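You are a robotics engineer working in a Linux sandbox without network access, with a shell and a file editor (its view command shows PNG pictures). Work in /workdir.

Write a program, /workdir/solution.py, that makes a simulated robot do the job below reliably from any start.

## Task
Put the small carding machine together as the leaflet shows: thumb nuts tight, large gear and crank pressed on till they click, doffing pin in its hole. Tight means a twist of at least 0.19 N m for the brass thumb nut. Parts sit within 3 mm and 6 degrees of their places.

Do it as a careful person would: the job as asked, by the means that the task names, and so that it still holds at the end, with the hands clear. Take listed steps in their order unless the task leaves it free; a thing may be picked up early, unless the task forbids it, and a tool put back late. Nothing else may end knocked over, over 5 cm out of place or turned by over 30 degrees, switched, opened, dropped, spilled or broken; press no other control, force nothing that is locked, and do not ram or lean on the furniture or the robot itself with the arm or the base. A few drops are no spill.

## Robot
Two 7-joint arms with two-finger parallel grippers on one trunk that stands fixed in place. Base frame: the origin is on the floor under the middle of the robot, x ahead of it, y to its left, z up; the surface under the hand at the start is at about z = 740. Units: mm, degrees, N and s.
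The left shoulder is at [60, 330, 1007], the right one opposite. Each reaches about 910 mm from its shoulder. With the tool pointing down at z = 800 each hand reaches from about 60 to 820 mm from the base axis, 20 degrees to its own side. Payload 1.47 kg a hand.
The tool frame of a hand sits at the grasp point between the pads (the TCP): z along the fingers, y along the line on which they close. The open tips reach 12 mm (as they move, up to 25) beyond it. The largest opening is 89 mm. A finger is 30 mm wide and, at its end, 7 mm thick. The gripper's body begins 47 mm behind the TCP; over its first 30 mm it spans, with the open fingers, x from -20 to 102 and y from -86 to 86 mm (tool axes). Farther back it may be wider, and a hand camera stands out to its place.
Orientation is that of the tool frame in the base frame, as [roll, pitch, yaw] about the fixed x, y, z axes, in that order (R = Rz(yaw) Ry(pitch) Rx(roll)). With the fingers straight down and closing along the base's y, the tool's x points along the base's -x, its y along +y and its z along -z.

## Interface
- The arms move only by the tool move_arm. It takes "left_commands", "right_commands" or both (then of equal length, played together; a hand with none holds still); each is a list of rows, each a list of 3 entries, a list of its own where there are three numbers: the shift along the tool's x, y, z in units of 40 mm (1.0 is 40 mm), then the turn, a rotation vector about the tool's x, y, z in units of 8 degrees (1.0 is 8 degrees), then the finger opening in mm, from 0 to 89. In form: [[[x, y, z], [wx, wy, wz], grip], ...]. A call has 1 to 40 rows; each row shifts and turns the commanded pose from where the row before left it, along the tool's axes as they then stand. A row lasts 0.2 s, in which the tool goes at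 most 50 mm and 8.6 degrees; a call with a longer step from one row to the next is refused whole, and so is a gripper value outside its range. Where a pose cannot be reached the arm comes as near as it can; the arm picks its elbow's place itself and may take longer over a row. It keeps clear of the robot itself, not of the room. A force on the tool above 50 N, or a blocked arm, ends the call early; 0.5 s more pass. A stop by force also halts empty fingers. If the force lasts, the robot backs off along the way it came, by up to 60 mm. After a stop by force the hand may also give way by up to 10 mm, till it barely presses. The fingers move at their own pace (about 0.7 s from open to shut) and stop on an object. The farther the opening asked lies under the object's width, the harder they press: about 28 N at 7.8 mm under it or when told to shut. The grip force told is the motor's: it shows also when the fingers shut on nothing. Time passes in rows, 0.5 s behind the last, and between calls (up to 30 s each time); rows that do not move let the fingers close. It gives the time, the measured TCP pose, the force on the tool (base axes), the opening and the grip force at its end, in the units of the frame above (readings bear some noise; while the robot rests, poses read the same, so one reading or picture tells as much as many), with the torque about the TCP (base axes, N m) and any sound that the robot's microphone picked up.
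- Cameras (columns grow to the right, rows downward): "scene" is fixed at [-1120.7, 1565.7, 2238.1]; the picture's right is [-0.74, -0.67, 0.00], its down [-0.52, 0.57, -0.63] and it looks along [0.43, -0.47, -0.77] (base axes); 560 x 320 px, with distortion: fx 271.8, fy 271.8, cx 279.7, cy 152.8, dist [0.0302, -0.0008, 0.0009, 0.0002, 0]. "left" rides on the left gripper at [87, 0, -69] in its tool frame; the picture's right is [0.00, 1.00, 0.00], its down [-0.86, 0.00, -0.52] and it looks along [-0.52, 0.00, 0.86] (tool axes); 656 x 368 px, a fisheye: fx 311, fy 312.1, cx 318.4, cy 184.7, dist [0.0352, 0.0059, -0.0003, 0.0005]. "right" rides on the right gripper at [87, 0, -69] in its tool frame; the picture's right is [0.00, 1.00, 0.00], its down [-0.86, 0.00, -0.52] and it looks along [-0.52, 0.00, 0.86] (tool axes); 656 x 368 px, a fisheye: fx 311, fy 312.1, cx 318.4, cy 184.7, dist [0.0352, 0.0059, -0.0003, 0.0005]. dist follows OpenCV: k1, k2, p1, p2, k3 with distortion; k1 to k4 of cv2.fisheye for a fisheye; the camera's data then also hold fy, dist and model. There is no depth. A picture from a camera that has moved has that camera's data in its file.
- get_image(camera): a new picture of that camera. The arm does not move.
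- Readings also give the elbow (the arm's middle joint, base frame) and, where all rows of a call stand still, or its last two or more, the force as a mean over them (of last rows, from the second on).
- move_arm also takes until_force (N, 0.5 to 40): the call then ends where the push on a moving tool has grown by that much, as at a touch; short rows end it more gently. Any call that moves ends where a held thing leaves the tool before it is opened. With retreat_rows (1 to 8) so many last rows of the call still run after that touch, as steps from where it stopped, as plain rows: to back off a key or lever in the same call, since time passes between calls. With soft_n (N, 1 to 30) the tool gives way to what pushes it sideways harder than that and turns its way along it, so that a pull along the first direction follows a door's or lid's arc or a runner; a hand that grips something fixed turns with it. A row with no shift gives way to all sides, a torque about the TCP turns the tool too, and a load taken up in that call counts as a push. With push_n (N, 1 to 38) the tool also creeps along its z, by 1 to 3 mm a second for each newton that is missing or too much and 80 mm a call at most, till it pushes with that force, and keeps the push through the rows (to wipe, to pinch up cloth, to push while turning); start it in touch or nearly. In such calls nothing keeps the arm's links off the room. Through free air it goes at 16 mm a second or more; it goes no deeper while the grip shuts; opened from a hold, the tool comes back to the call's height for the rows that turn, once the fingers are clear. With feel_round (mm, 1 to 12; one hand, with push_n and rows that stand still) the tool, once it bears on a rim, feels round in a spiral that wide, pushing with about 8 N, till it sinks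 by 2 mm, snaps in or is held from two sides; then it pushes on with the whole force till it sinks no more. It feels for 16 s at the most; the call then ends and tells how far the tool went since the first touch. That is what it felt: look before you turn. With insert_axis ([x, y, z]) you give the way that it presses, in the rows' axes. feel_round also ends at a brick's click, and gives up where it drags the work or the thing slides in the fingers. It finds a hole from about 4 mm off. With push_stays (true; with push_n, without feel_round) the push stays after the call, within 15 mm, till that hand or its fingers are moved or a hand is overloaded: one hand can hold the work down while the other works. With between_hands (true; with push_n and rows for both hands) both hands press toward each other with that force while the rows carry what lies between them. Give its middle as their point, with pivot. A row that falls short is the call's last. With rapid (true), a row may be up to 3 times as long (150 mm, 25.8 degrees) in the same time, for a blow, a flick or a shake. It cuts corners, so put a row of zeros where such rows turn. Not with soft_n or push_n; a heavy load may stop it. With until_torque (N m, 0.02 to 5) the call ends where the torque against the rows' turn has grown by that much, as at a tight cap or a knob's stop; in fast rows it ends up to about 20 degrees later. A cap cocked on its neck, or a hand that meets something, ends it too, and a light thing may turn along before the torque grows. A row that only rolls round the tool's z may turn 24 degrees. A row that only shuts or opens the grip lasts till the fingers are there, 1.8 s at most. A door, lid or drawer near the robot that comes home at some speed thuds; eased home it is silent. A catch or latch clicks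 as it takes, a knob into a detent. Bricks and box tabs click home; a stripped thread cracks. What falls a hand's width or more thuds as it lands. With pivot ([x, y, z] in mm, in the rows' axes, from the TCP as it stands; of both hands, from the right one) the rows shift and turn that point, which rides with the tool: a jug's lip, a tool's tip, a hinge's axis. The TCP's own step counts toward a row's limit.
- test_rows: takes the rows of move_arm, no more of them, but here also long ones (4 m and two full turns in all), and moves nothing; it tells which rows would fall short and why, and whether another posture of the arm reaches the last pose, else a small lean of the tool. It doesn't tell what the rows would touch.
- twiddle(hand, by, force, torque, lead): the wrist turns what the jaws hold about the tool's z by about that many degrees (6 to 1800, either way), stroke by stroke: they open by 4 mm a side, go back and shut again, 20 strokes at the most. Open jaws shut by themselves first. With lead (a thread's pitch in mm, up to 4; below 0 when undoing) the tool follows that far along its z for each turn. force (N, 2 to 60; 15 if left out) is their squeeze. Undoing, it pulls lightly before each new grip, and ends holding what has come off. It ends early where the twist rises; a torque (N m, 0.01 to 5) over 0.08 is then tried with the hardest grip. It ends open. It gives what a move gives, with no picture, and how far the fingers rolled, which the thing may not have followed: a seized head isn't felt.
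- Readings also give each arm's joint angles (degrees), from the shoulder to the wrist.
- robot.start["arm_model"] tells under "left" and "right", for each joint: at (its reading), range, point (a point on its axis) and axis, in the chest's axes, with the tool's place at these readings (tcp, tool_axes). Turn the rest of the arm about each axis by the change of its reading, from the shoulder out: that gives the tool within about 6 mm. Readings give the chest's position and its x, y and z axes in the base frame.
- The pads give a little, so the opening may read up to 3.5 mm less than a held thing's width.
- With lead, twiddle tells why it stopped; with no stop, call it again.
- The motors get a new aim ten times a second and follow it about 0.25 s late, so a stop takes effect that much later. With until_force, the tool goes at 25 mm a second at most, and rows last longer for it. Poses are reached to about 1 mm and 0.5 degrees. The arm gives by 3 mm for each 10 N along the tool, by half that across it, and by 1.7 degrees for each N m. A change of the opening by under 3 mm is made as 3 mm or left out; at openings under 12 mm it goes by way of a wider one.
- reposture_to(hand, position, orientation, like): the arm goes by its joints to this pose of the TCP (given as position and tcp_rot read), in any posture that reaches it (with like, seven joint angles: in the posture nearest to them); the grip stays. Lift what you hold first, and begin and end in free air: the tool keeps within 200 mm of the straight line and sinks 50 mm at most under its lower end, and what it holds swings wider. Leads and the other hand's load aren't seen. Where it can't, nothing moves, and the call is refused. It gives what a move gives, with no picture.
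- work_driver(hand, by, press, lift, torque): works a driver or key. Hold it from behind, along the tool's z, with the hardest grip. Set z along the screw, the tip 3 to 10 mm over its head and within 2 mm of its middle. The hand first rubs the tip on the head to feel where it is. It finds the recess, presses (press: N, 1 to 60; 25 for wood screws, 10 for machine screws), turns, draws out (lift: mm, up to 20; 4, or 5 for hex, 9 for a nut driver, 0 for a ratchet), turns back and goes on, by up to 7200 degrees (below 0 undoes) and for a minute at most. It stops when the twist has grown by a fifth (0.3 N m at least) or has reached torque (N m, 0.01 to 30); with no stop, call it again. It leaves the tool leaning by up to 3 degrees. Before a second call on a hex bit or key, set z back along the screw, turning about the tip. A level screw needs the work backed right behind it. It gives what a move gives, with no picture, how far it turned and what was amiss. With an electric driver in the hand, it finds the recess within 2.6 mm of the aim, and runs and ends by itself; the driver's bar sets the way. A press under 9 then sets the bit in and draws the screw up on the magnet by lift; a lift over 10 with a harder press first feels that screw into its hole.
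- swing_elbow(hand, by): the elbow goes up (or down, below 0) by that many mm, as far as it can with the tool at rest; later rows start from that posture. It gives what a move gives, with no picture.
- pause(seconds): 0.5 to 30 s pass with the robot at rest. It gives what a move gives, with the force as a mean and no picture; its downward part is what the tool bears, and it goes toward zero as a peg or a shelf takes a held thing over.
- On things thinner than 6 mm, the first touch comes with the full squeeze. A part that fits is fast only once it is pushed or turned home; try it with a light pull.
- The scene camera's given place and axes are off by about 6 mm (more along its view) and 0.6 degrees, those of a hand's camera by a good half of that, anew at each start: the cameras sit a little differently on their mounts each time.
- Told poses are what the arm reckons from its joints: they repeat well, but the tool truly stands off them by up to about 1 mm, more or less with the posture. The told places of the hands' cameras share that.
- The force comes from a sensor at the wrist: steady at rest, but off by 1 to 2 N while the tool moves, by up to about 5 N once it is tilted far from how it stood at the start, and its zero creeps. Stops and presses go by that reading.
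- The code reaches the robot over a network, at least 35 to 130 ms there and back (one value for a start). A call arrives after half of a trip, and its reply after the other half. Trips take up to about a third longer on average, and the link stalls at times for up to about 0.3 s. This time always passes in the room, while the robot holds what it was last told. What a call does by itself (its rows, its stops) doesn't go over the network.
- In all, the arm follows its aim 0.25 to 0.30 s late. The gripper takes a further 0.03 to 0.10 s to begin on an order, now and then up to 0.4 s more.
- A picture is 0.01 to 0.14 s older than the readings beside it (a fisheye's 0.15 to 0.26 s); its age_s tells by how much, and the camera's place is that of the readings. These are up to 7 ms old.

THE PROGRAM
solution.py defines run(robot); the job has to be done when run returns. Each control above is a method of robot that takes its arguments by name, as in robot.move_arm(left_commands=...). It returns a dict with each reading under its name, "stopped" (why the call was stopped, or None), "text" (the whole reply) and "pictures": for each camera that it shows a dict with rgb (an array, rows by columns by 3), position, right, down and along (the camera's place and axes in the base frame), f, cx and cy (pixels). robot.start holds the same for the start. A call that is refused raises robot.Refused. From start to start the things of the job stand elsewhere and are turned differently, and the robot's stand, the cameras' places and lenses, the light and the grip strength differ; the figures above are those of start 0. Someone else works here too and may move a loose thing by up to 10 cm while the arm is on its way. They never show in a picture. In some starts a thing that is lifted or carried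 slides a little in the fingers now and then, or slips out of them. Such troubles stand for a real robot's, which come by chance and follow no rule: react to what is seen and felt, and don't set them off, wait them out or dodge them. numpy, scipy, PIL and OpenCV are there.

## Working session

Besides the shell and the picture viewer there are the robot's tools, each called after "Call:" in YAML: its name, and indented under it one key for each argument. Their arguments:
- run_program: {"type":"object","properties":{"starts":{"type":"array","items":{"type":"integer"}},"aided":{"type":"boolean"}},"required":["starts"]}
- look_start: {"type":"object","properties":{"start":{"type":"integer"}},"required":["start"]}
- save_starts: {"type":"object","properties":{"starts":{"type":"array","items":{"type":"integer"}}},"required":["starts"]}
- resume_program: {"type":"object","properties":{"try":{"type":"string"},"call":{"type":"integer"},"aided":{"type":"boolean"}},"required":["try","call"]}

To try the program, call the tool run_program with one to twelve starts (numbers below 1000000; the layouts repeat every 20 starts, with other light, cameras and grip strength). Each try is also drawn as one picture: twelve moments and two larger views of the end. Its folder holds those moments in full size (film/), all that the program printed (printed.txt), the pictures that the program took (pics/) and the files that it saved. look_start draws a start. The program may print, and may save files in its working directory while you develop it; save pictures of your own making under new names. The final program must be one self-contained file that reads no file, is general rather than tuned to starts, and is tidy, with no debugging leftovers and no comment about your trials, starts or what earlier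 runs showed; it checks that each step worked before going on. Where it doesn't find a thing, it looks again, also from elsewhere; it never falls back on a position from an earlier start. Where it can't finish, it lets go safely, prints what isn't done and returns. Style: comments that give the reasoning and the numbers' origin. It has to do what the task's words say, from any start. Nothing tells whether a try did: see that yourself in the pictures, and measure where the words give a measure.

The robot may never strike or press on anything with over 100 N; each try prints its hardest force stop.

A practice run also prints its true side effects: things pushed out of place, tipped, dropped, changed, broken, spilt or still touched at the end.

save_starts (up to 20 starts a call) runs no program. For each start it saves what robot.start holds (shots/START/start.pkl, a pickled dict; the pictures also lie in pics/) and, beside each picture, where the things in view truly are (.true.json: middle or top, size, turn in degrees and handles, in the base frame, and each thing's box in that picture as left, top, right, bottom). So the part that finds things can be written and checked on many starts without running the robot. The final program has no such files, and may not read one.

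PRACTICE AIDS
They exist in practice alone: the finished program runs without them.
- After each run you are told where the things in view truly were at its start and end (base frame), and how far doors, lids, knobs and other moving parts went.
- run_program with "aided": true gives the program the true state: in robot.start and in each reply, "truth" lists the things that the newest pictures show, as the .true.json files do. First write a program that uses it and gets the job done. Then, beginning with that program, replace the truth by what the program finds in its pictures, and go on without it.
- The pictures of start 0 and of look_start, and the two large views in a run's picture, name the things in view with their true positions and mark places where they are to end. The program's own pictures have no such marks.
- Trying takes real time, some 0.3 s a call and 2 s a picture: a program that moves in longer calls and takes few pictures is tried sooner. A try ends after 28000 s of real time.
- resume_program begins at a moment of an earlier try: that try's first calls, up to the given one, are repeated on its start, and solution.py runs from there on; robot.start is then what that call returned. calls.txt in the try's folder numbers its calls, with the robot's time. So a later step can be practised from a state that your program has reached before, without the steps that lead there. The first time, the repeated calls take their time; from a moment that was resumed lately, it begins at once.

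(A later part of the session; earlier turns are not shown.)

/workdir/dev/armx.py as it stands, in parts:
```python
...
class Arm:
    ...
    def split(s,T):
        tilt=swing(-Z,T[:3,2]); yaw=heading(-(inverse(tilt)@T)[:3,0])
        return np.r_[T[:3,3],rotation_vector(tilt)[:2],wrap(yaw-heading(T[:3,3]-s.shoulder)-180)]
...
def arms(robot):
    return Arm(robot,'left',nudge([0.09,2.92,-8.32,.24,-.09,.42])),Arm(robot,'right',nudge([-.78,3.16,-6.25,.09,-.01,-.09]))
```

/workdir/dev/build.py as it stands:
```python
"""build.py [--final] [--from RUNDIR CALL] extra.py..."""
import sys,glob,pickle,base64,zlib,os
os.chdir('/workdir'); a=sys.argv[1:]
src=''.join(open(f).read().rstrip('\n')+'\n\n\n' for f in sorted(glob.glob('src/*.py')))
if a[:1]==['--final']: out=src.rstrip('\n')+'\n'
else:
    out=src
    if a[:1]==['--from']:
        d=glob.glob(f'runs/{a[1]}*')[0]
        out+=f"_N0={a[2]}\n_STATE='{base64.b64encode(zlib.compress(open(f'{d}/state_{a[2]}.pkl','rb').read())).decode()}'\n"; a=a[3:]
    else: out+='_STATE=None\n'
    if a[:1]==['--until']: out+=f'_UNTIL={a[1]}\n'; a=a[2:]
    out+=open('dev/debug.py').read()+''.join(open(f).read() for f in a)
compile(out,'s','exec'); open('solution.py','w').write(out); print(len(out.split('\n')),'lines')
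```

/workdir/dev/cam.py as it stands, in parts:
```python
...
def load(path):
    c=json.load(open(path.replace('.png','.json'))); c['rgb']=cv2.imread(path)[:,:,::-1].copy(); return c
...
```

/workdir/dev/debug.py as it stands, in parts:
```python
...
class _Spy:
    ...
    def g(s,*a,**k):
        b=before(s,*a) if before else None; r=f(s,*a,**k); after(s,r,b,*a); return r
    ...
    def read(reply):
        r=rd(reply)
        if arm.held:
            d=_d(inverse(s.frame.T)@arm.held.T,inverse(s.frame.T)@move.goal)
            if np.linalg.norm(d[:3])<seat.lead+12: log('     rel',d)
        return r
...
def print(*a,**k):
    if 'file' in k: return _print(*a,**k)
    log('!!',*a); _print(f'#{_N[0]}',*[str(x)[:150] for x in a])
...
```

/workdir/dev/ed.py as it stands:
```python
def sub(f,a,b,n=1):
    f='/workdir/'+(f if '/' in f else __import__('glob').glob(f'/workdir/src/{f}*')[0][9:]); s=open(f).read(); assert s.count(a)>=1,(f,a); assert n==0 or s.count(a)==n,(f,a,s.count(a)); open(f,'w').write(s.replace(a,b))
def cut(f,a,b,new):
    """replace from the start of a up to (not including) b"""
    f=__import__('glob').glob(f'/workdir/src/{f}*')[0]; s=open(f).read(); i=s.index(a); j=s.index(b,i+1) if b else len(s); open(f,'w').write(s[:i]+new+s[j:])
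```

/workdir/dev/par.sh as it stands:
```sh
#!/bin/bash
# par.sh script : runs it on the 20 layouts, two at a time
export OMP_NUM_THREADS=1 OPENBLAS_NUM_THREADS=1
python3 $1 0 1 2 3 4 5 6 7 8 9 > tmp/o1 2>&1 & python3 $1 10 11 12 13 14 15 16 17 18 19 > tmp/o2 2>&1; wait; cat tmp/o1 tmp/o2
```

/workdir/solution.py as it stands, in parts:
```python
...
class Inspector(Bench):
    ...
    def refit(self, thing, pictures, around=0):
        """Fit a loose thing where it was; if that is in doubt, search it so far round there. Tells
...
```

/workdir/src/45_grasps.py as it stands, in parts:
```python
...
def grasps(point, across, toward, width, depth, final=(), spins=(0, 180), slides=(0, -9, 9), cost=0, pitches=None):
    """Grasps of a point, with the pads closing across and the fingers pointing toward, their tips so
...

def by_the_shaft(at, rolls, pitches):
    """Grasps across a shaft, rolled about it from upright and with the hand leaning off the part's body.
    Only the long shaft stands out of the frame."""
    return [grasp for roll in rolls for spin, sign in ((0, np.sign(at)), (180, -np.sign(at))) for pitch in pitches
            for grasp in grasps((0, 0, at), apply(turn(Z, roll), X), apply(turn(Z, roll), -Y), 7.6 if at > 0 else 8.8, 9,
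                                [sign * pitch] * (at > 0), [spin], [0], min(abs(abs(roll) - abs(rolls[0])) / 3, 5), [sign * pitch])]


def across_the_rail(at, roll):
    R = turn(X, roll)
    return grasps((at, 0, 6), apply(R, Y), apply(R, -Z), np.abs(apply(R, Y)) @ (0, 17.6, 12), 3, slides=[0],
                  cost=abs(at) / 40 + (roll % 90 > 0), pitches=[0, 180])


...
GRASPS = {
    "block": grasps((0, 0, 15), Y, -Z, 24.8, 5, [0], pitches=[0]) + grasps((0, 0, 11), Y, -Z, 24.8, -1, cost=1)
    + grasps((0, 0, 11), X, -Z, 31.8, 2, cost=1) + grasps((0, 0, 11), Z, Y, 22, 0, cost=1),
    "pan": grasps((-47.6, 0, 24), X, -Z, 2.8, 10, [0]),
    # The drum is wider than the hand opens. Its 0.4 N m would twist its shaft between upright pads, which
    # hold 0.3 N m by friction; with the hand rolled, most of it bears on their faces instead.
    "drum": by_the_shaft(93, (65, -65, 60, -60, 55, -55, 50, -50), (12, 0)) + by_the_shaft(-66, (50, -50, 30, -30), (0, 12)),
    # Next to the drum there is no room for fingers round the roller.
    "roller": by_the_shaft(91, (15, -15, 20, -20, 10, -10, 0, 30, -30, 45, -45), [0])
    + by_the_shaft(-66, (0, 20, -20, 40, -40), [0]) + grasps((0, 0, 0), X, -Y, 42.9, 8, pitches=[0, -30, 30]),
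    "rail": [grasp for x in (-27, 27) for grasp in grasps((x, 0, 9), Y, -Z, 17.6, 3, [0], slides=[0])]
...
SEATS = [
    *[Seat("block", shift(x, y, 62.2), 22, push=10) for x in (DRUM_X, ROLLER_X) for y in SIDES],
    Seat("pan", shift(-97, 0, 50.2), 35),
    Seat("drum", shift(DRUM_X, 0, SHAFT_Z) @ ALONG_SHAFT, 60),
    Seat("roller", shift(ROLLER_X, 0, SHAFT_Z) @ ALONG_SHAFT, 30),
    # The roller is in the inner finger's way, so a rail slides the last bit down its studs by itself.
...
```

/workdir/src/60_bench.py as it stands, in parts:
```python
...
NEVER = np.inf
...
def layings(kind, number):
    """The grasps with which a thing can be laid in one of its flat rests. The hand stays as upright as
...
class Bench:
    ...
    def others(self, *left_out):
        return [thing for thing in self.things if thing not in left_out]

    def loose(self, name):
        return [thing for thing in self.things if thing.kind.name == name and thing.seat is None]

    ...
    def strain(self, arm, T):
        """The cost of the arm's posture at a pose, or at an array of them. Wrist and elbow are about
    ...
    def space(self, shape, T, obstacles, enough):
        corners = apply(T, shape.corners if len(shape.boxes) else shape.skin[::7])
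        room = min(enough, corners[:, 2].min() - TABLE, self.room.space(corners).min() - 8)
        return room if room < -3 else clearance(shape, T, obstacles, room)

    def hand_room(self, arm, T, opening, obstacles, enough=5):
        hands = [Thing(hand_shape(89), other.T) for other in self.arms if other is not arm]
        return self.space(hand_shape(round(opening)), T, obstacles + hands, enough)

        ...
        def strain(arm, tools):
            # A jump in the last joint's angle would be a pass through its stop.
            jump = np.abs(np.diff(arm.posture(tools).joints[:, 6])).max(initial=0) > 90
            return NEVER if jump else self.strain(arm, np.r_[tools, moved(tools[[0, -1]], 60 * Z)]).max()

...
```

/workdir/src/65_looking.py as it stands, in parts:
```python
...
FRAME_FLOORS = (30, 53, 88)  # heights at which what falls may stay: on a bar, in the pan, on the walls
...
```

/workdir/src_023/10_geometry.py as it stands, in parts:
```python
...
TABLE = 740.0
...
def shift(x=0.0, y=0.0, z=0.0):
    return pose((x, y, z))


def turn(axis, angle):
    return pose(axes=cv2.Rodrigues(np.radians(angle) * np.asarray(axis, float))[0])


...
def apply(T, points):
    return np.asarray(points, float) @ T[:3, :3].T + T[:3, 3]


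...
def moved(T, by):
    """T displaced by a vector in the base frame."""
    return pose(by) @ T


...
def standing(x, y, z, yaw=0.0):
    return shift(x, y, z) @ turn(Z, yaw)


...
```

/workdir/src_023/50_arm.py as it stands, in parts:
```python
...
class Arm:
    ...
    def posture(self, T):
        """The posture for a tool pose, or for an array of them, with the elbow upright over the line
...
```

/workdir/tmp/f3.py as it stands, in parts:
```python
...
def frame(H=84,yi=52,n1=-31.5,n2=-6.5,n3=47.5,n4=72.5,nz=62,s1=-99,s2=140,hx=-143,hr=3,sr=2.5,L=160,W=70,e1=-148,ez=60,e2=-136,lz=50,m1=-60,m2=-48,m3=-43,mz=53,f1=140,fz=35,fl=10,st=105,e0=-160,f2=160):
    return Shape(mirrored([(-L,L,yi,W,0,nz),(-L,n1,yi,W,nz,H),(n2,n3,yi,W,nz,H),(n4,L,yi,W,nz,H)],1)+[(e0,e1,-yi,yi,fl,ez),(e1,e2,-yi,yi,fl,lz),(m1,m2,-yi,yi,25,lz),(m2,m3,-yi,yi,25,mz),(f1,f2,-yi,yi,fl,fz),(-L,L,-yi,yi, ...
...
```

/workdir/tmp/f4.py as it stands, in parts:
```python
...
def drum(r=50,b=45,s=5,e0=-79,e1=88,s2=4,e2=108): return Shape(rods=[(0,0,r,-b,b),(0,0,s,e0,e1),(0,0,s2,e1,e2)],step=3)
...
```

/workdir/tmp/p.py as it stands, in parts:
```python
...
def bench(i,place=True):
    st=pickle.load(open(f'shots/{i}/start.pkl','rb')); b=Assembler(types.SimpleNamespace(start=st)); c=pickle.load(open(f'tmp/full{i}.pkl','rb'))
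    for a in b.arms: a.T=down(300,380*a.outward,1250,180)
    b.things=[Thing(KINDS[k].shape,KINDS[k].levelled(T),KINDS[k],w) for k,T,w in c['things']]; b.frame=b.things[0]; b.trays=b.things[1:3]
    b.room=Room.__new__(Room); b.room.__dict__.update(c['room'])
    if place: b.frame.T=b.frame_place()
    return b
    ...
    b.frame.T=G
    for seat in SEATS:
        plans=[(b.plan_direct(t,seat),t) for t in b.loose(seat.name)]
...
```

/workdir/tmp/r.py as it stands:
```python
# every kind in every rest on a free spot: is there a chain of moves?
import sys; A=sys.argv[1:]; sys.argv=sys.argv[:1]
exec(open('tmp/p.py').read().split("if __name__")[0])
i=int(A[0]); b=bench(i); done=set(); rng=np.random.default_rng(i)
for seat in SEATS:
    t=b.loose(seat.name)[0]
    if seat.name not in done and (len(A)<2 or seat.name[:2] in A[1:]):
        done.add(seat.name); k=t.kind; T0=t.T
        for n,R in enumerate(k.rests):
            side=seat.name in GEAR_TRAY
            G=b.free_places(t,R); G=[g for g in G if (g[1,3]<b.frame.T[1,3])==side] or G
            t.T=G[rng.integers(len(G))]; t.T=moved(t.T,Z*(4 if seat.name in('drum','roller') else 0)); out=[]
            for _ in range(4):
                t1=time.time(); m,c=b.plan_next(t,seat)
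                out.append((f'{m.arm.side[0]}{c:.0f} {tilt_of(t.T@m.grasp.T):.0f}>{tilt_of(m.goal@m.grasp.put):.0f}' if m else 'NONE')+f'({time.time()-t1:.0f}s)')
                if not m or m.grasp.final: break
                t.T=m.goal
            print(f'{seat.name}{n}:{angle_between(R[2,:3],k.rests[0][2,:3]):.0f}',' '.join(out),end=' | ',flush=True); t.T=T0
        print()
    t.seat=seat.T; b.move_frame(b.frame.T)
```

```bash
cd /workdir && cat > tmp/q5.py <<'E'
import sys; A=sys.argv[1:]; sys.argv=sys.argv[:1]
exec(open('tmp/p.py').read().split("if __name__")[0])
for i in map(int,A):
  b=bench(i); right=b.arms[1]; seat=SEATS[5]; drum=b.loose('drum')[0]
  G=[g for g in GRASPS['drum'] if g.final]; H=np.array([g.T for g in G]); c=np.array([g.cost for g in G])
  print(i,'drum',drum.T[:3,3].round(),drum.T[:3,2].round(2),'room',b.room.low)
  pk=np.maximum(b.strain(right,drum.T@H),b.strain(right,drum.T@H@shift(0,0,-45)))
  for k in np.where(pk<NEVER)[0][:6]:
    T=drum.T@H[k]; P=b.frame.T@seat.T@H[k]
    print('  ',k,round(c[k],1),'pick',round(pk[k],1),round(b.hand_room(right,T,20,b.others(drum)),1),'put z',P[:3,2].round(2),b.strain(right,P).round(1),b.strain(right,moved(P,85*Z)).round(1),round(b.hand_room(right,P,14,b.others(drum)),1),right.posture(P).joints.round(),b.room.space(right.posture(P).wrist).round())
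  for x in (550,560,570,580):
    print('  ',x,[[float((c+pk+b.strain(right,standing(x,y,TABLE,yaw)@seat.T@H)).min().round()) for y in (-60,-40,-20,0)] for yaw in (-10,-5,0,5,10)])
E
python3 tmp/q5.py 9 16
```

```text
9 drum [ 667. -529.  800.] [-1.    0.01  0.  ] room [ 380. -720.]
   0 0.0 pick 0.4 5 put z [ 0.89  0.21 -0.41] inf 4.2 4.8 [  22.   20.    0.  132. -167.   39.   89.] 531.0
   1 0.0 pick 0.0 5 put z [ 0.91 -0.   -0.42] 3.1 2.7 -12.5 [  27.   21.    0.  131. -142.   41.   71.] 537.0
   2 0.0 pick 1.2 5 put z [ 0.89  0.21 -0.41] inf 4.2 4.8 [  22.   20.    0.  132. -167.   39.  -91.] 531.0
   3 0.0 pick 1.4 5 put z [ 0.91 -0.   -0.42] 3.5 3.7 -12.5 [  27.   21.    0.  131. -142.   41. -109.] 537.0
   8 1.7 pick 0.3 5 put z [ 0.85  0.21 -0.49] inf 4.1 4.9 [  21.   20.    0.  129. -167.   30.   89.] 523.0
   9 1.7 pick 0.0 5 put z [ 0.87 -0.   -0.5 ] 2.9 2.4 -5.9 [  25.   20.    0.  129. -139.   34.   67.] 531.0
   550 [[2.0, 2.0, 2.0, 2.0], [3.0, 3.0, 3.0, 2.0], [3.0, 3.0, 3.0, 3.0], [4.0, 4.0, 3.0, 3.0], [4.0, 4.0, 4.0, 4.0]]
   560 [[2.0, 2.0, 2.0, 2.0], [3.0, 3.0, 3.0, 2.0], [3.0, 3.0, 3.0, 3.0], [4.0, 4.0, 3.0, 3.0], [4.0, 4.0, 4.0, 4.0]]
   570 [[2.0, 2.0, 2.0, 2.0], [3.0, 3.0, 3.0, 2.0], [3.0, 3.0, 3.0, 3.0], [4.0, 4.0, 3.0, 3.0], [4.0, 4.0, 4.0, 4.0]]
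   580 [[2.0, 2.0, 2.0, 2.0], [3.0, 3.0, 3.0, 2.0], [3.0, 3.0, 3.0, 3.0], [4.0, 4.0, 3.0, 3.0], [4.0, 4.0, 4.0, 4.0]]
16 drum [ 704. -513.  799.] [-1.   -0.09  0.  ] room [ 380. -725.]
   0 0.0 pick 0.7 5 put z [ 0.89  0.21 -0.41] inf 4.1 4.8 [  23.   21.    0.  132. -165.   38.   88.] 542.0
   1 0.0 pick 0.0 5 put z [ 0.91 -0.   -0.42] 3.0 2.6 -12.5 [  28.   22.    0.  130. -140.   41.   70.] 549.0
   2 0.0 pick 1.5 5 put z [ 0.89  0.21 -0.41] inf 4.1 4.8 [  23.   21.    0.  132. -165.   38.  -92.] 542.0
   3 0.0 pick 1.5 5 put z [ 0.91 -0.   -0.42] 3.5 3.7 -12.5 [  28.   22.    0.  130. -140.   41. -110.] 549.0
   8 1.7 pick 0.5 5 put z [ 0.85  0.21 -0.49] inf 4.0 4.9 [  22.   20.    0.  128. -165.   30.   88.] 533.0
   9 1.7 pick 0.0 5 put z [ 0.87 -0.   -0.5 ] 2.8 2.3 -5.9 [  26.   21.    0.  128. -137.   34.   66.] 541.0
   550 [[2.0, 2.0, 2.0, 2.0], [3.0, 3.0, 3.0, 2.0], [3.0, 3.0, 3.0, 3.0], [4.0, 4.0, 3.0, 3.0], [4.0, 4.0, 4.0, 4.0]]
   560 [[2.0, 2.0, 2.0, 2.0], [3.0, 3.0, 3.0, 2.0], [3.0, 3.0, 3.0, 3.0], [4.0, 4.0, 3.0, 3.0], [4.0, 4.0, 4.0, 4.0]]
   570 [[2.0, 2.0, 2.0, 2.0], [3.0, 3.0, 3.0, 2.0], [3.0, 3.0, 3.0, 3.0], [4.0, 4.0, 3.0, 3.0], [4.0, 4.0, 4.0, 4.0]]
   580 [[2.0, 2.0, 2.0, 2.0], [3.0, 3.0, 3.0, 2.0], [3.0, 3.0, 3.0, 3.0], [4.0, 4.0, 3.0, 3.0], [4.0, 4.0, 4.0, 4.0]]
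```

```bash
cd /workdir && python3 - <<'E'
import pickle
m=pickle.load(open('shots/0/start.pkl','rb'))['arm_model']['right']
print([j['range'] for j in (m['joints'] if 'joints' in m else m.values()) if isinstance(j,dict)])
E
cat > tmp/e.py <<'E'
exec(open('dev/ed.py').read())
cut('45','def by_the_shaft','def across_the_rail','''def by_the_shaft(at, rolls, pitch, final=False):
    """Grasps across a shaft, rolled about it from upright and with the hand leaning off the part's body."""
    return [grasp for roll in rolls for spin, lean in ((0, pitch * np.sign(at)), (180, -pitch * np.sign(at)))
            for grasp in grasps((0, 0, at), apply(turn(Z, roll), X), apply(turn(Z, roll), -Y), 7.6 if at > 0 else 8.8, 9,
                                [lean] * final, [spin], [0], min(abs(abs(roll) - abs(rolls[0])) / 3, 5), [lean])]


''')
sub('45','''"drum": by_the_shaft(93, (65, -65, 60, -60, 55, -55, 50, -50), (12, 0)) + by_the_shaft(-66, (50, -50, 30, -30), (0, 12)),''',
'''"drum": by_the_shaft(93, (65, -65, 60, -60, 55, -55, 50, -50), 12, True) + by_the_shaft(93, (50, -50, 35, -35), 0)
    + by_the_shaft(-66, (50, -50, 35, -35), 0),''')
sub('45','''30, -30, 45, -45), [0])
    + by_the_shaft(-66, (0, 20, -20, 40, -40), [0])''','''30, -30, 45, -45), 0, True)
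    + by_the_shaft(-66, (0, 20, -20, 40, -40), 0)''')
E
python3 tmp/e.py; export OMP_NUM_THREADS=1 OPENBLAS_NUM_THREADS=1; sed -e 's/for seat in SEATS:/for seat in SEATS[:7]:/' tmp/p.py > tmp/p7.py; dev/par.sh tmp/p7.py | cut -c1-200
```

```text
[]
0 [530.-68.] -17>[490. 60.] 0 .....drr7 . 3
1 [516.101.] 49>[530.140.] -5 .....drr6 . 3
2 [553.  4.] -34>[520. 80.] -5 .....drr6 . 3
3 [434.  3.] -162>[445. 60.] 5 .....drr7 . 7
4 [ 534.-183.] 7>[520.-60.] -5 ..blr4 ..drr8 . 3
5 [528. 85.] -89>[525.130.] -5 ...BL[t0 l6 0>0 395,590 6s] bll0 .drr6 . 13
6 [495.-62.] -179>[470. 20.] 5 ...BL[t0 l8 0>0 440,450 2s] bll0 .drr8 . 10
7 [482. 31.] -27>[480. 50.] 0 ...BL[t0 l7 0>0 560,515 3s] bll1 .drr7 . 5
8 [463. 38.] -88>[460. 40.] 5 .....drr7 . 8
9 [ 603.-133.] -24>[560.-20.] 0 .....drr8 . 3
10 [507. -6.] -170>[495. 70.] 0 ...BL[t7 l6 7>0 415,545 2s] bll0 .drr7 . 9
11 [484. 39.] -45>[485. 60.] 0 .....drr7 . 3
12 [576.-98.] 18>[550.-20.] 0 .....drr8 . 3
13 [543. 14.] 1>[510. 10.] 0 ...blr5 .drr8 . 3
14 [495.-57.] -19>[485. 60.] 0 .....drr7 . 2
15 [477.-10.] -178>[485. 60.] 0 .....drr7 . 7
16 [ 589.-103.] -120>[560.-20.] 0 ...BL[t0 l8 0>0 520,395 4s] bll0 .drr8 . 12
17 [514. 83.] 10>[514. 83.] 10 .....drr8 . 2
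18 [ 504.-118.] 140>[480.-20.] 0 .....drr8 . 8
19 [462.131.] -161>[455.130.] 5 .....drr7 . 7
```

```bash
cd /workdir
python3 dev/build.py && python3 -c "
import ast;ast.parse(open('solution.py').read())" && python3 -m pyflakes solution.py 2>/dev/null | head; wc -l solution.py
```

```text
2092 lines
2091 solution.py
```

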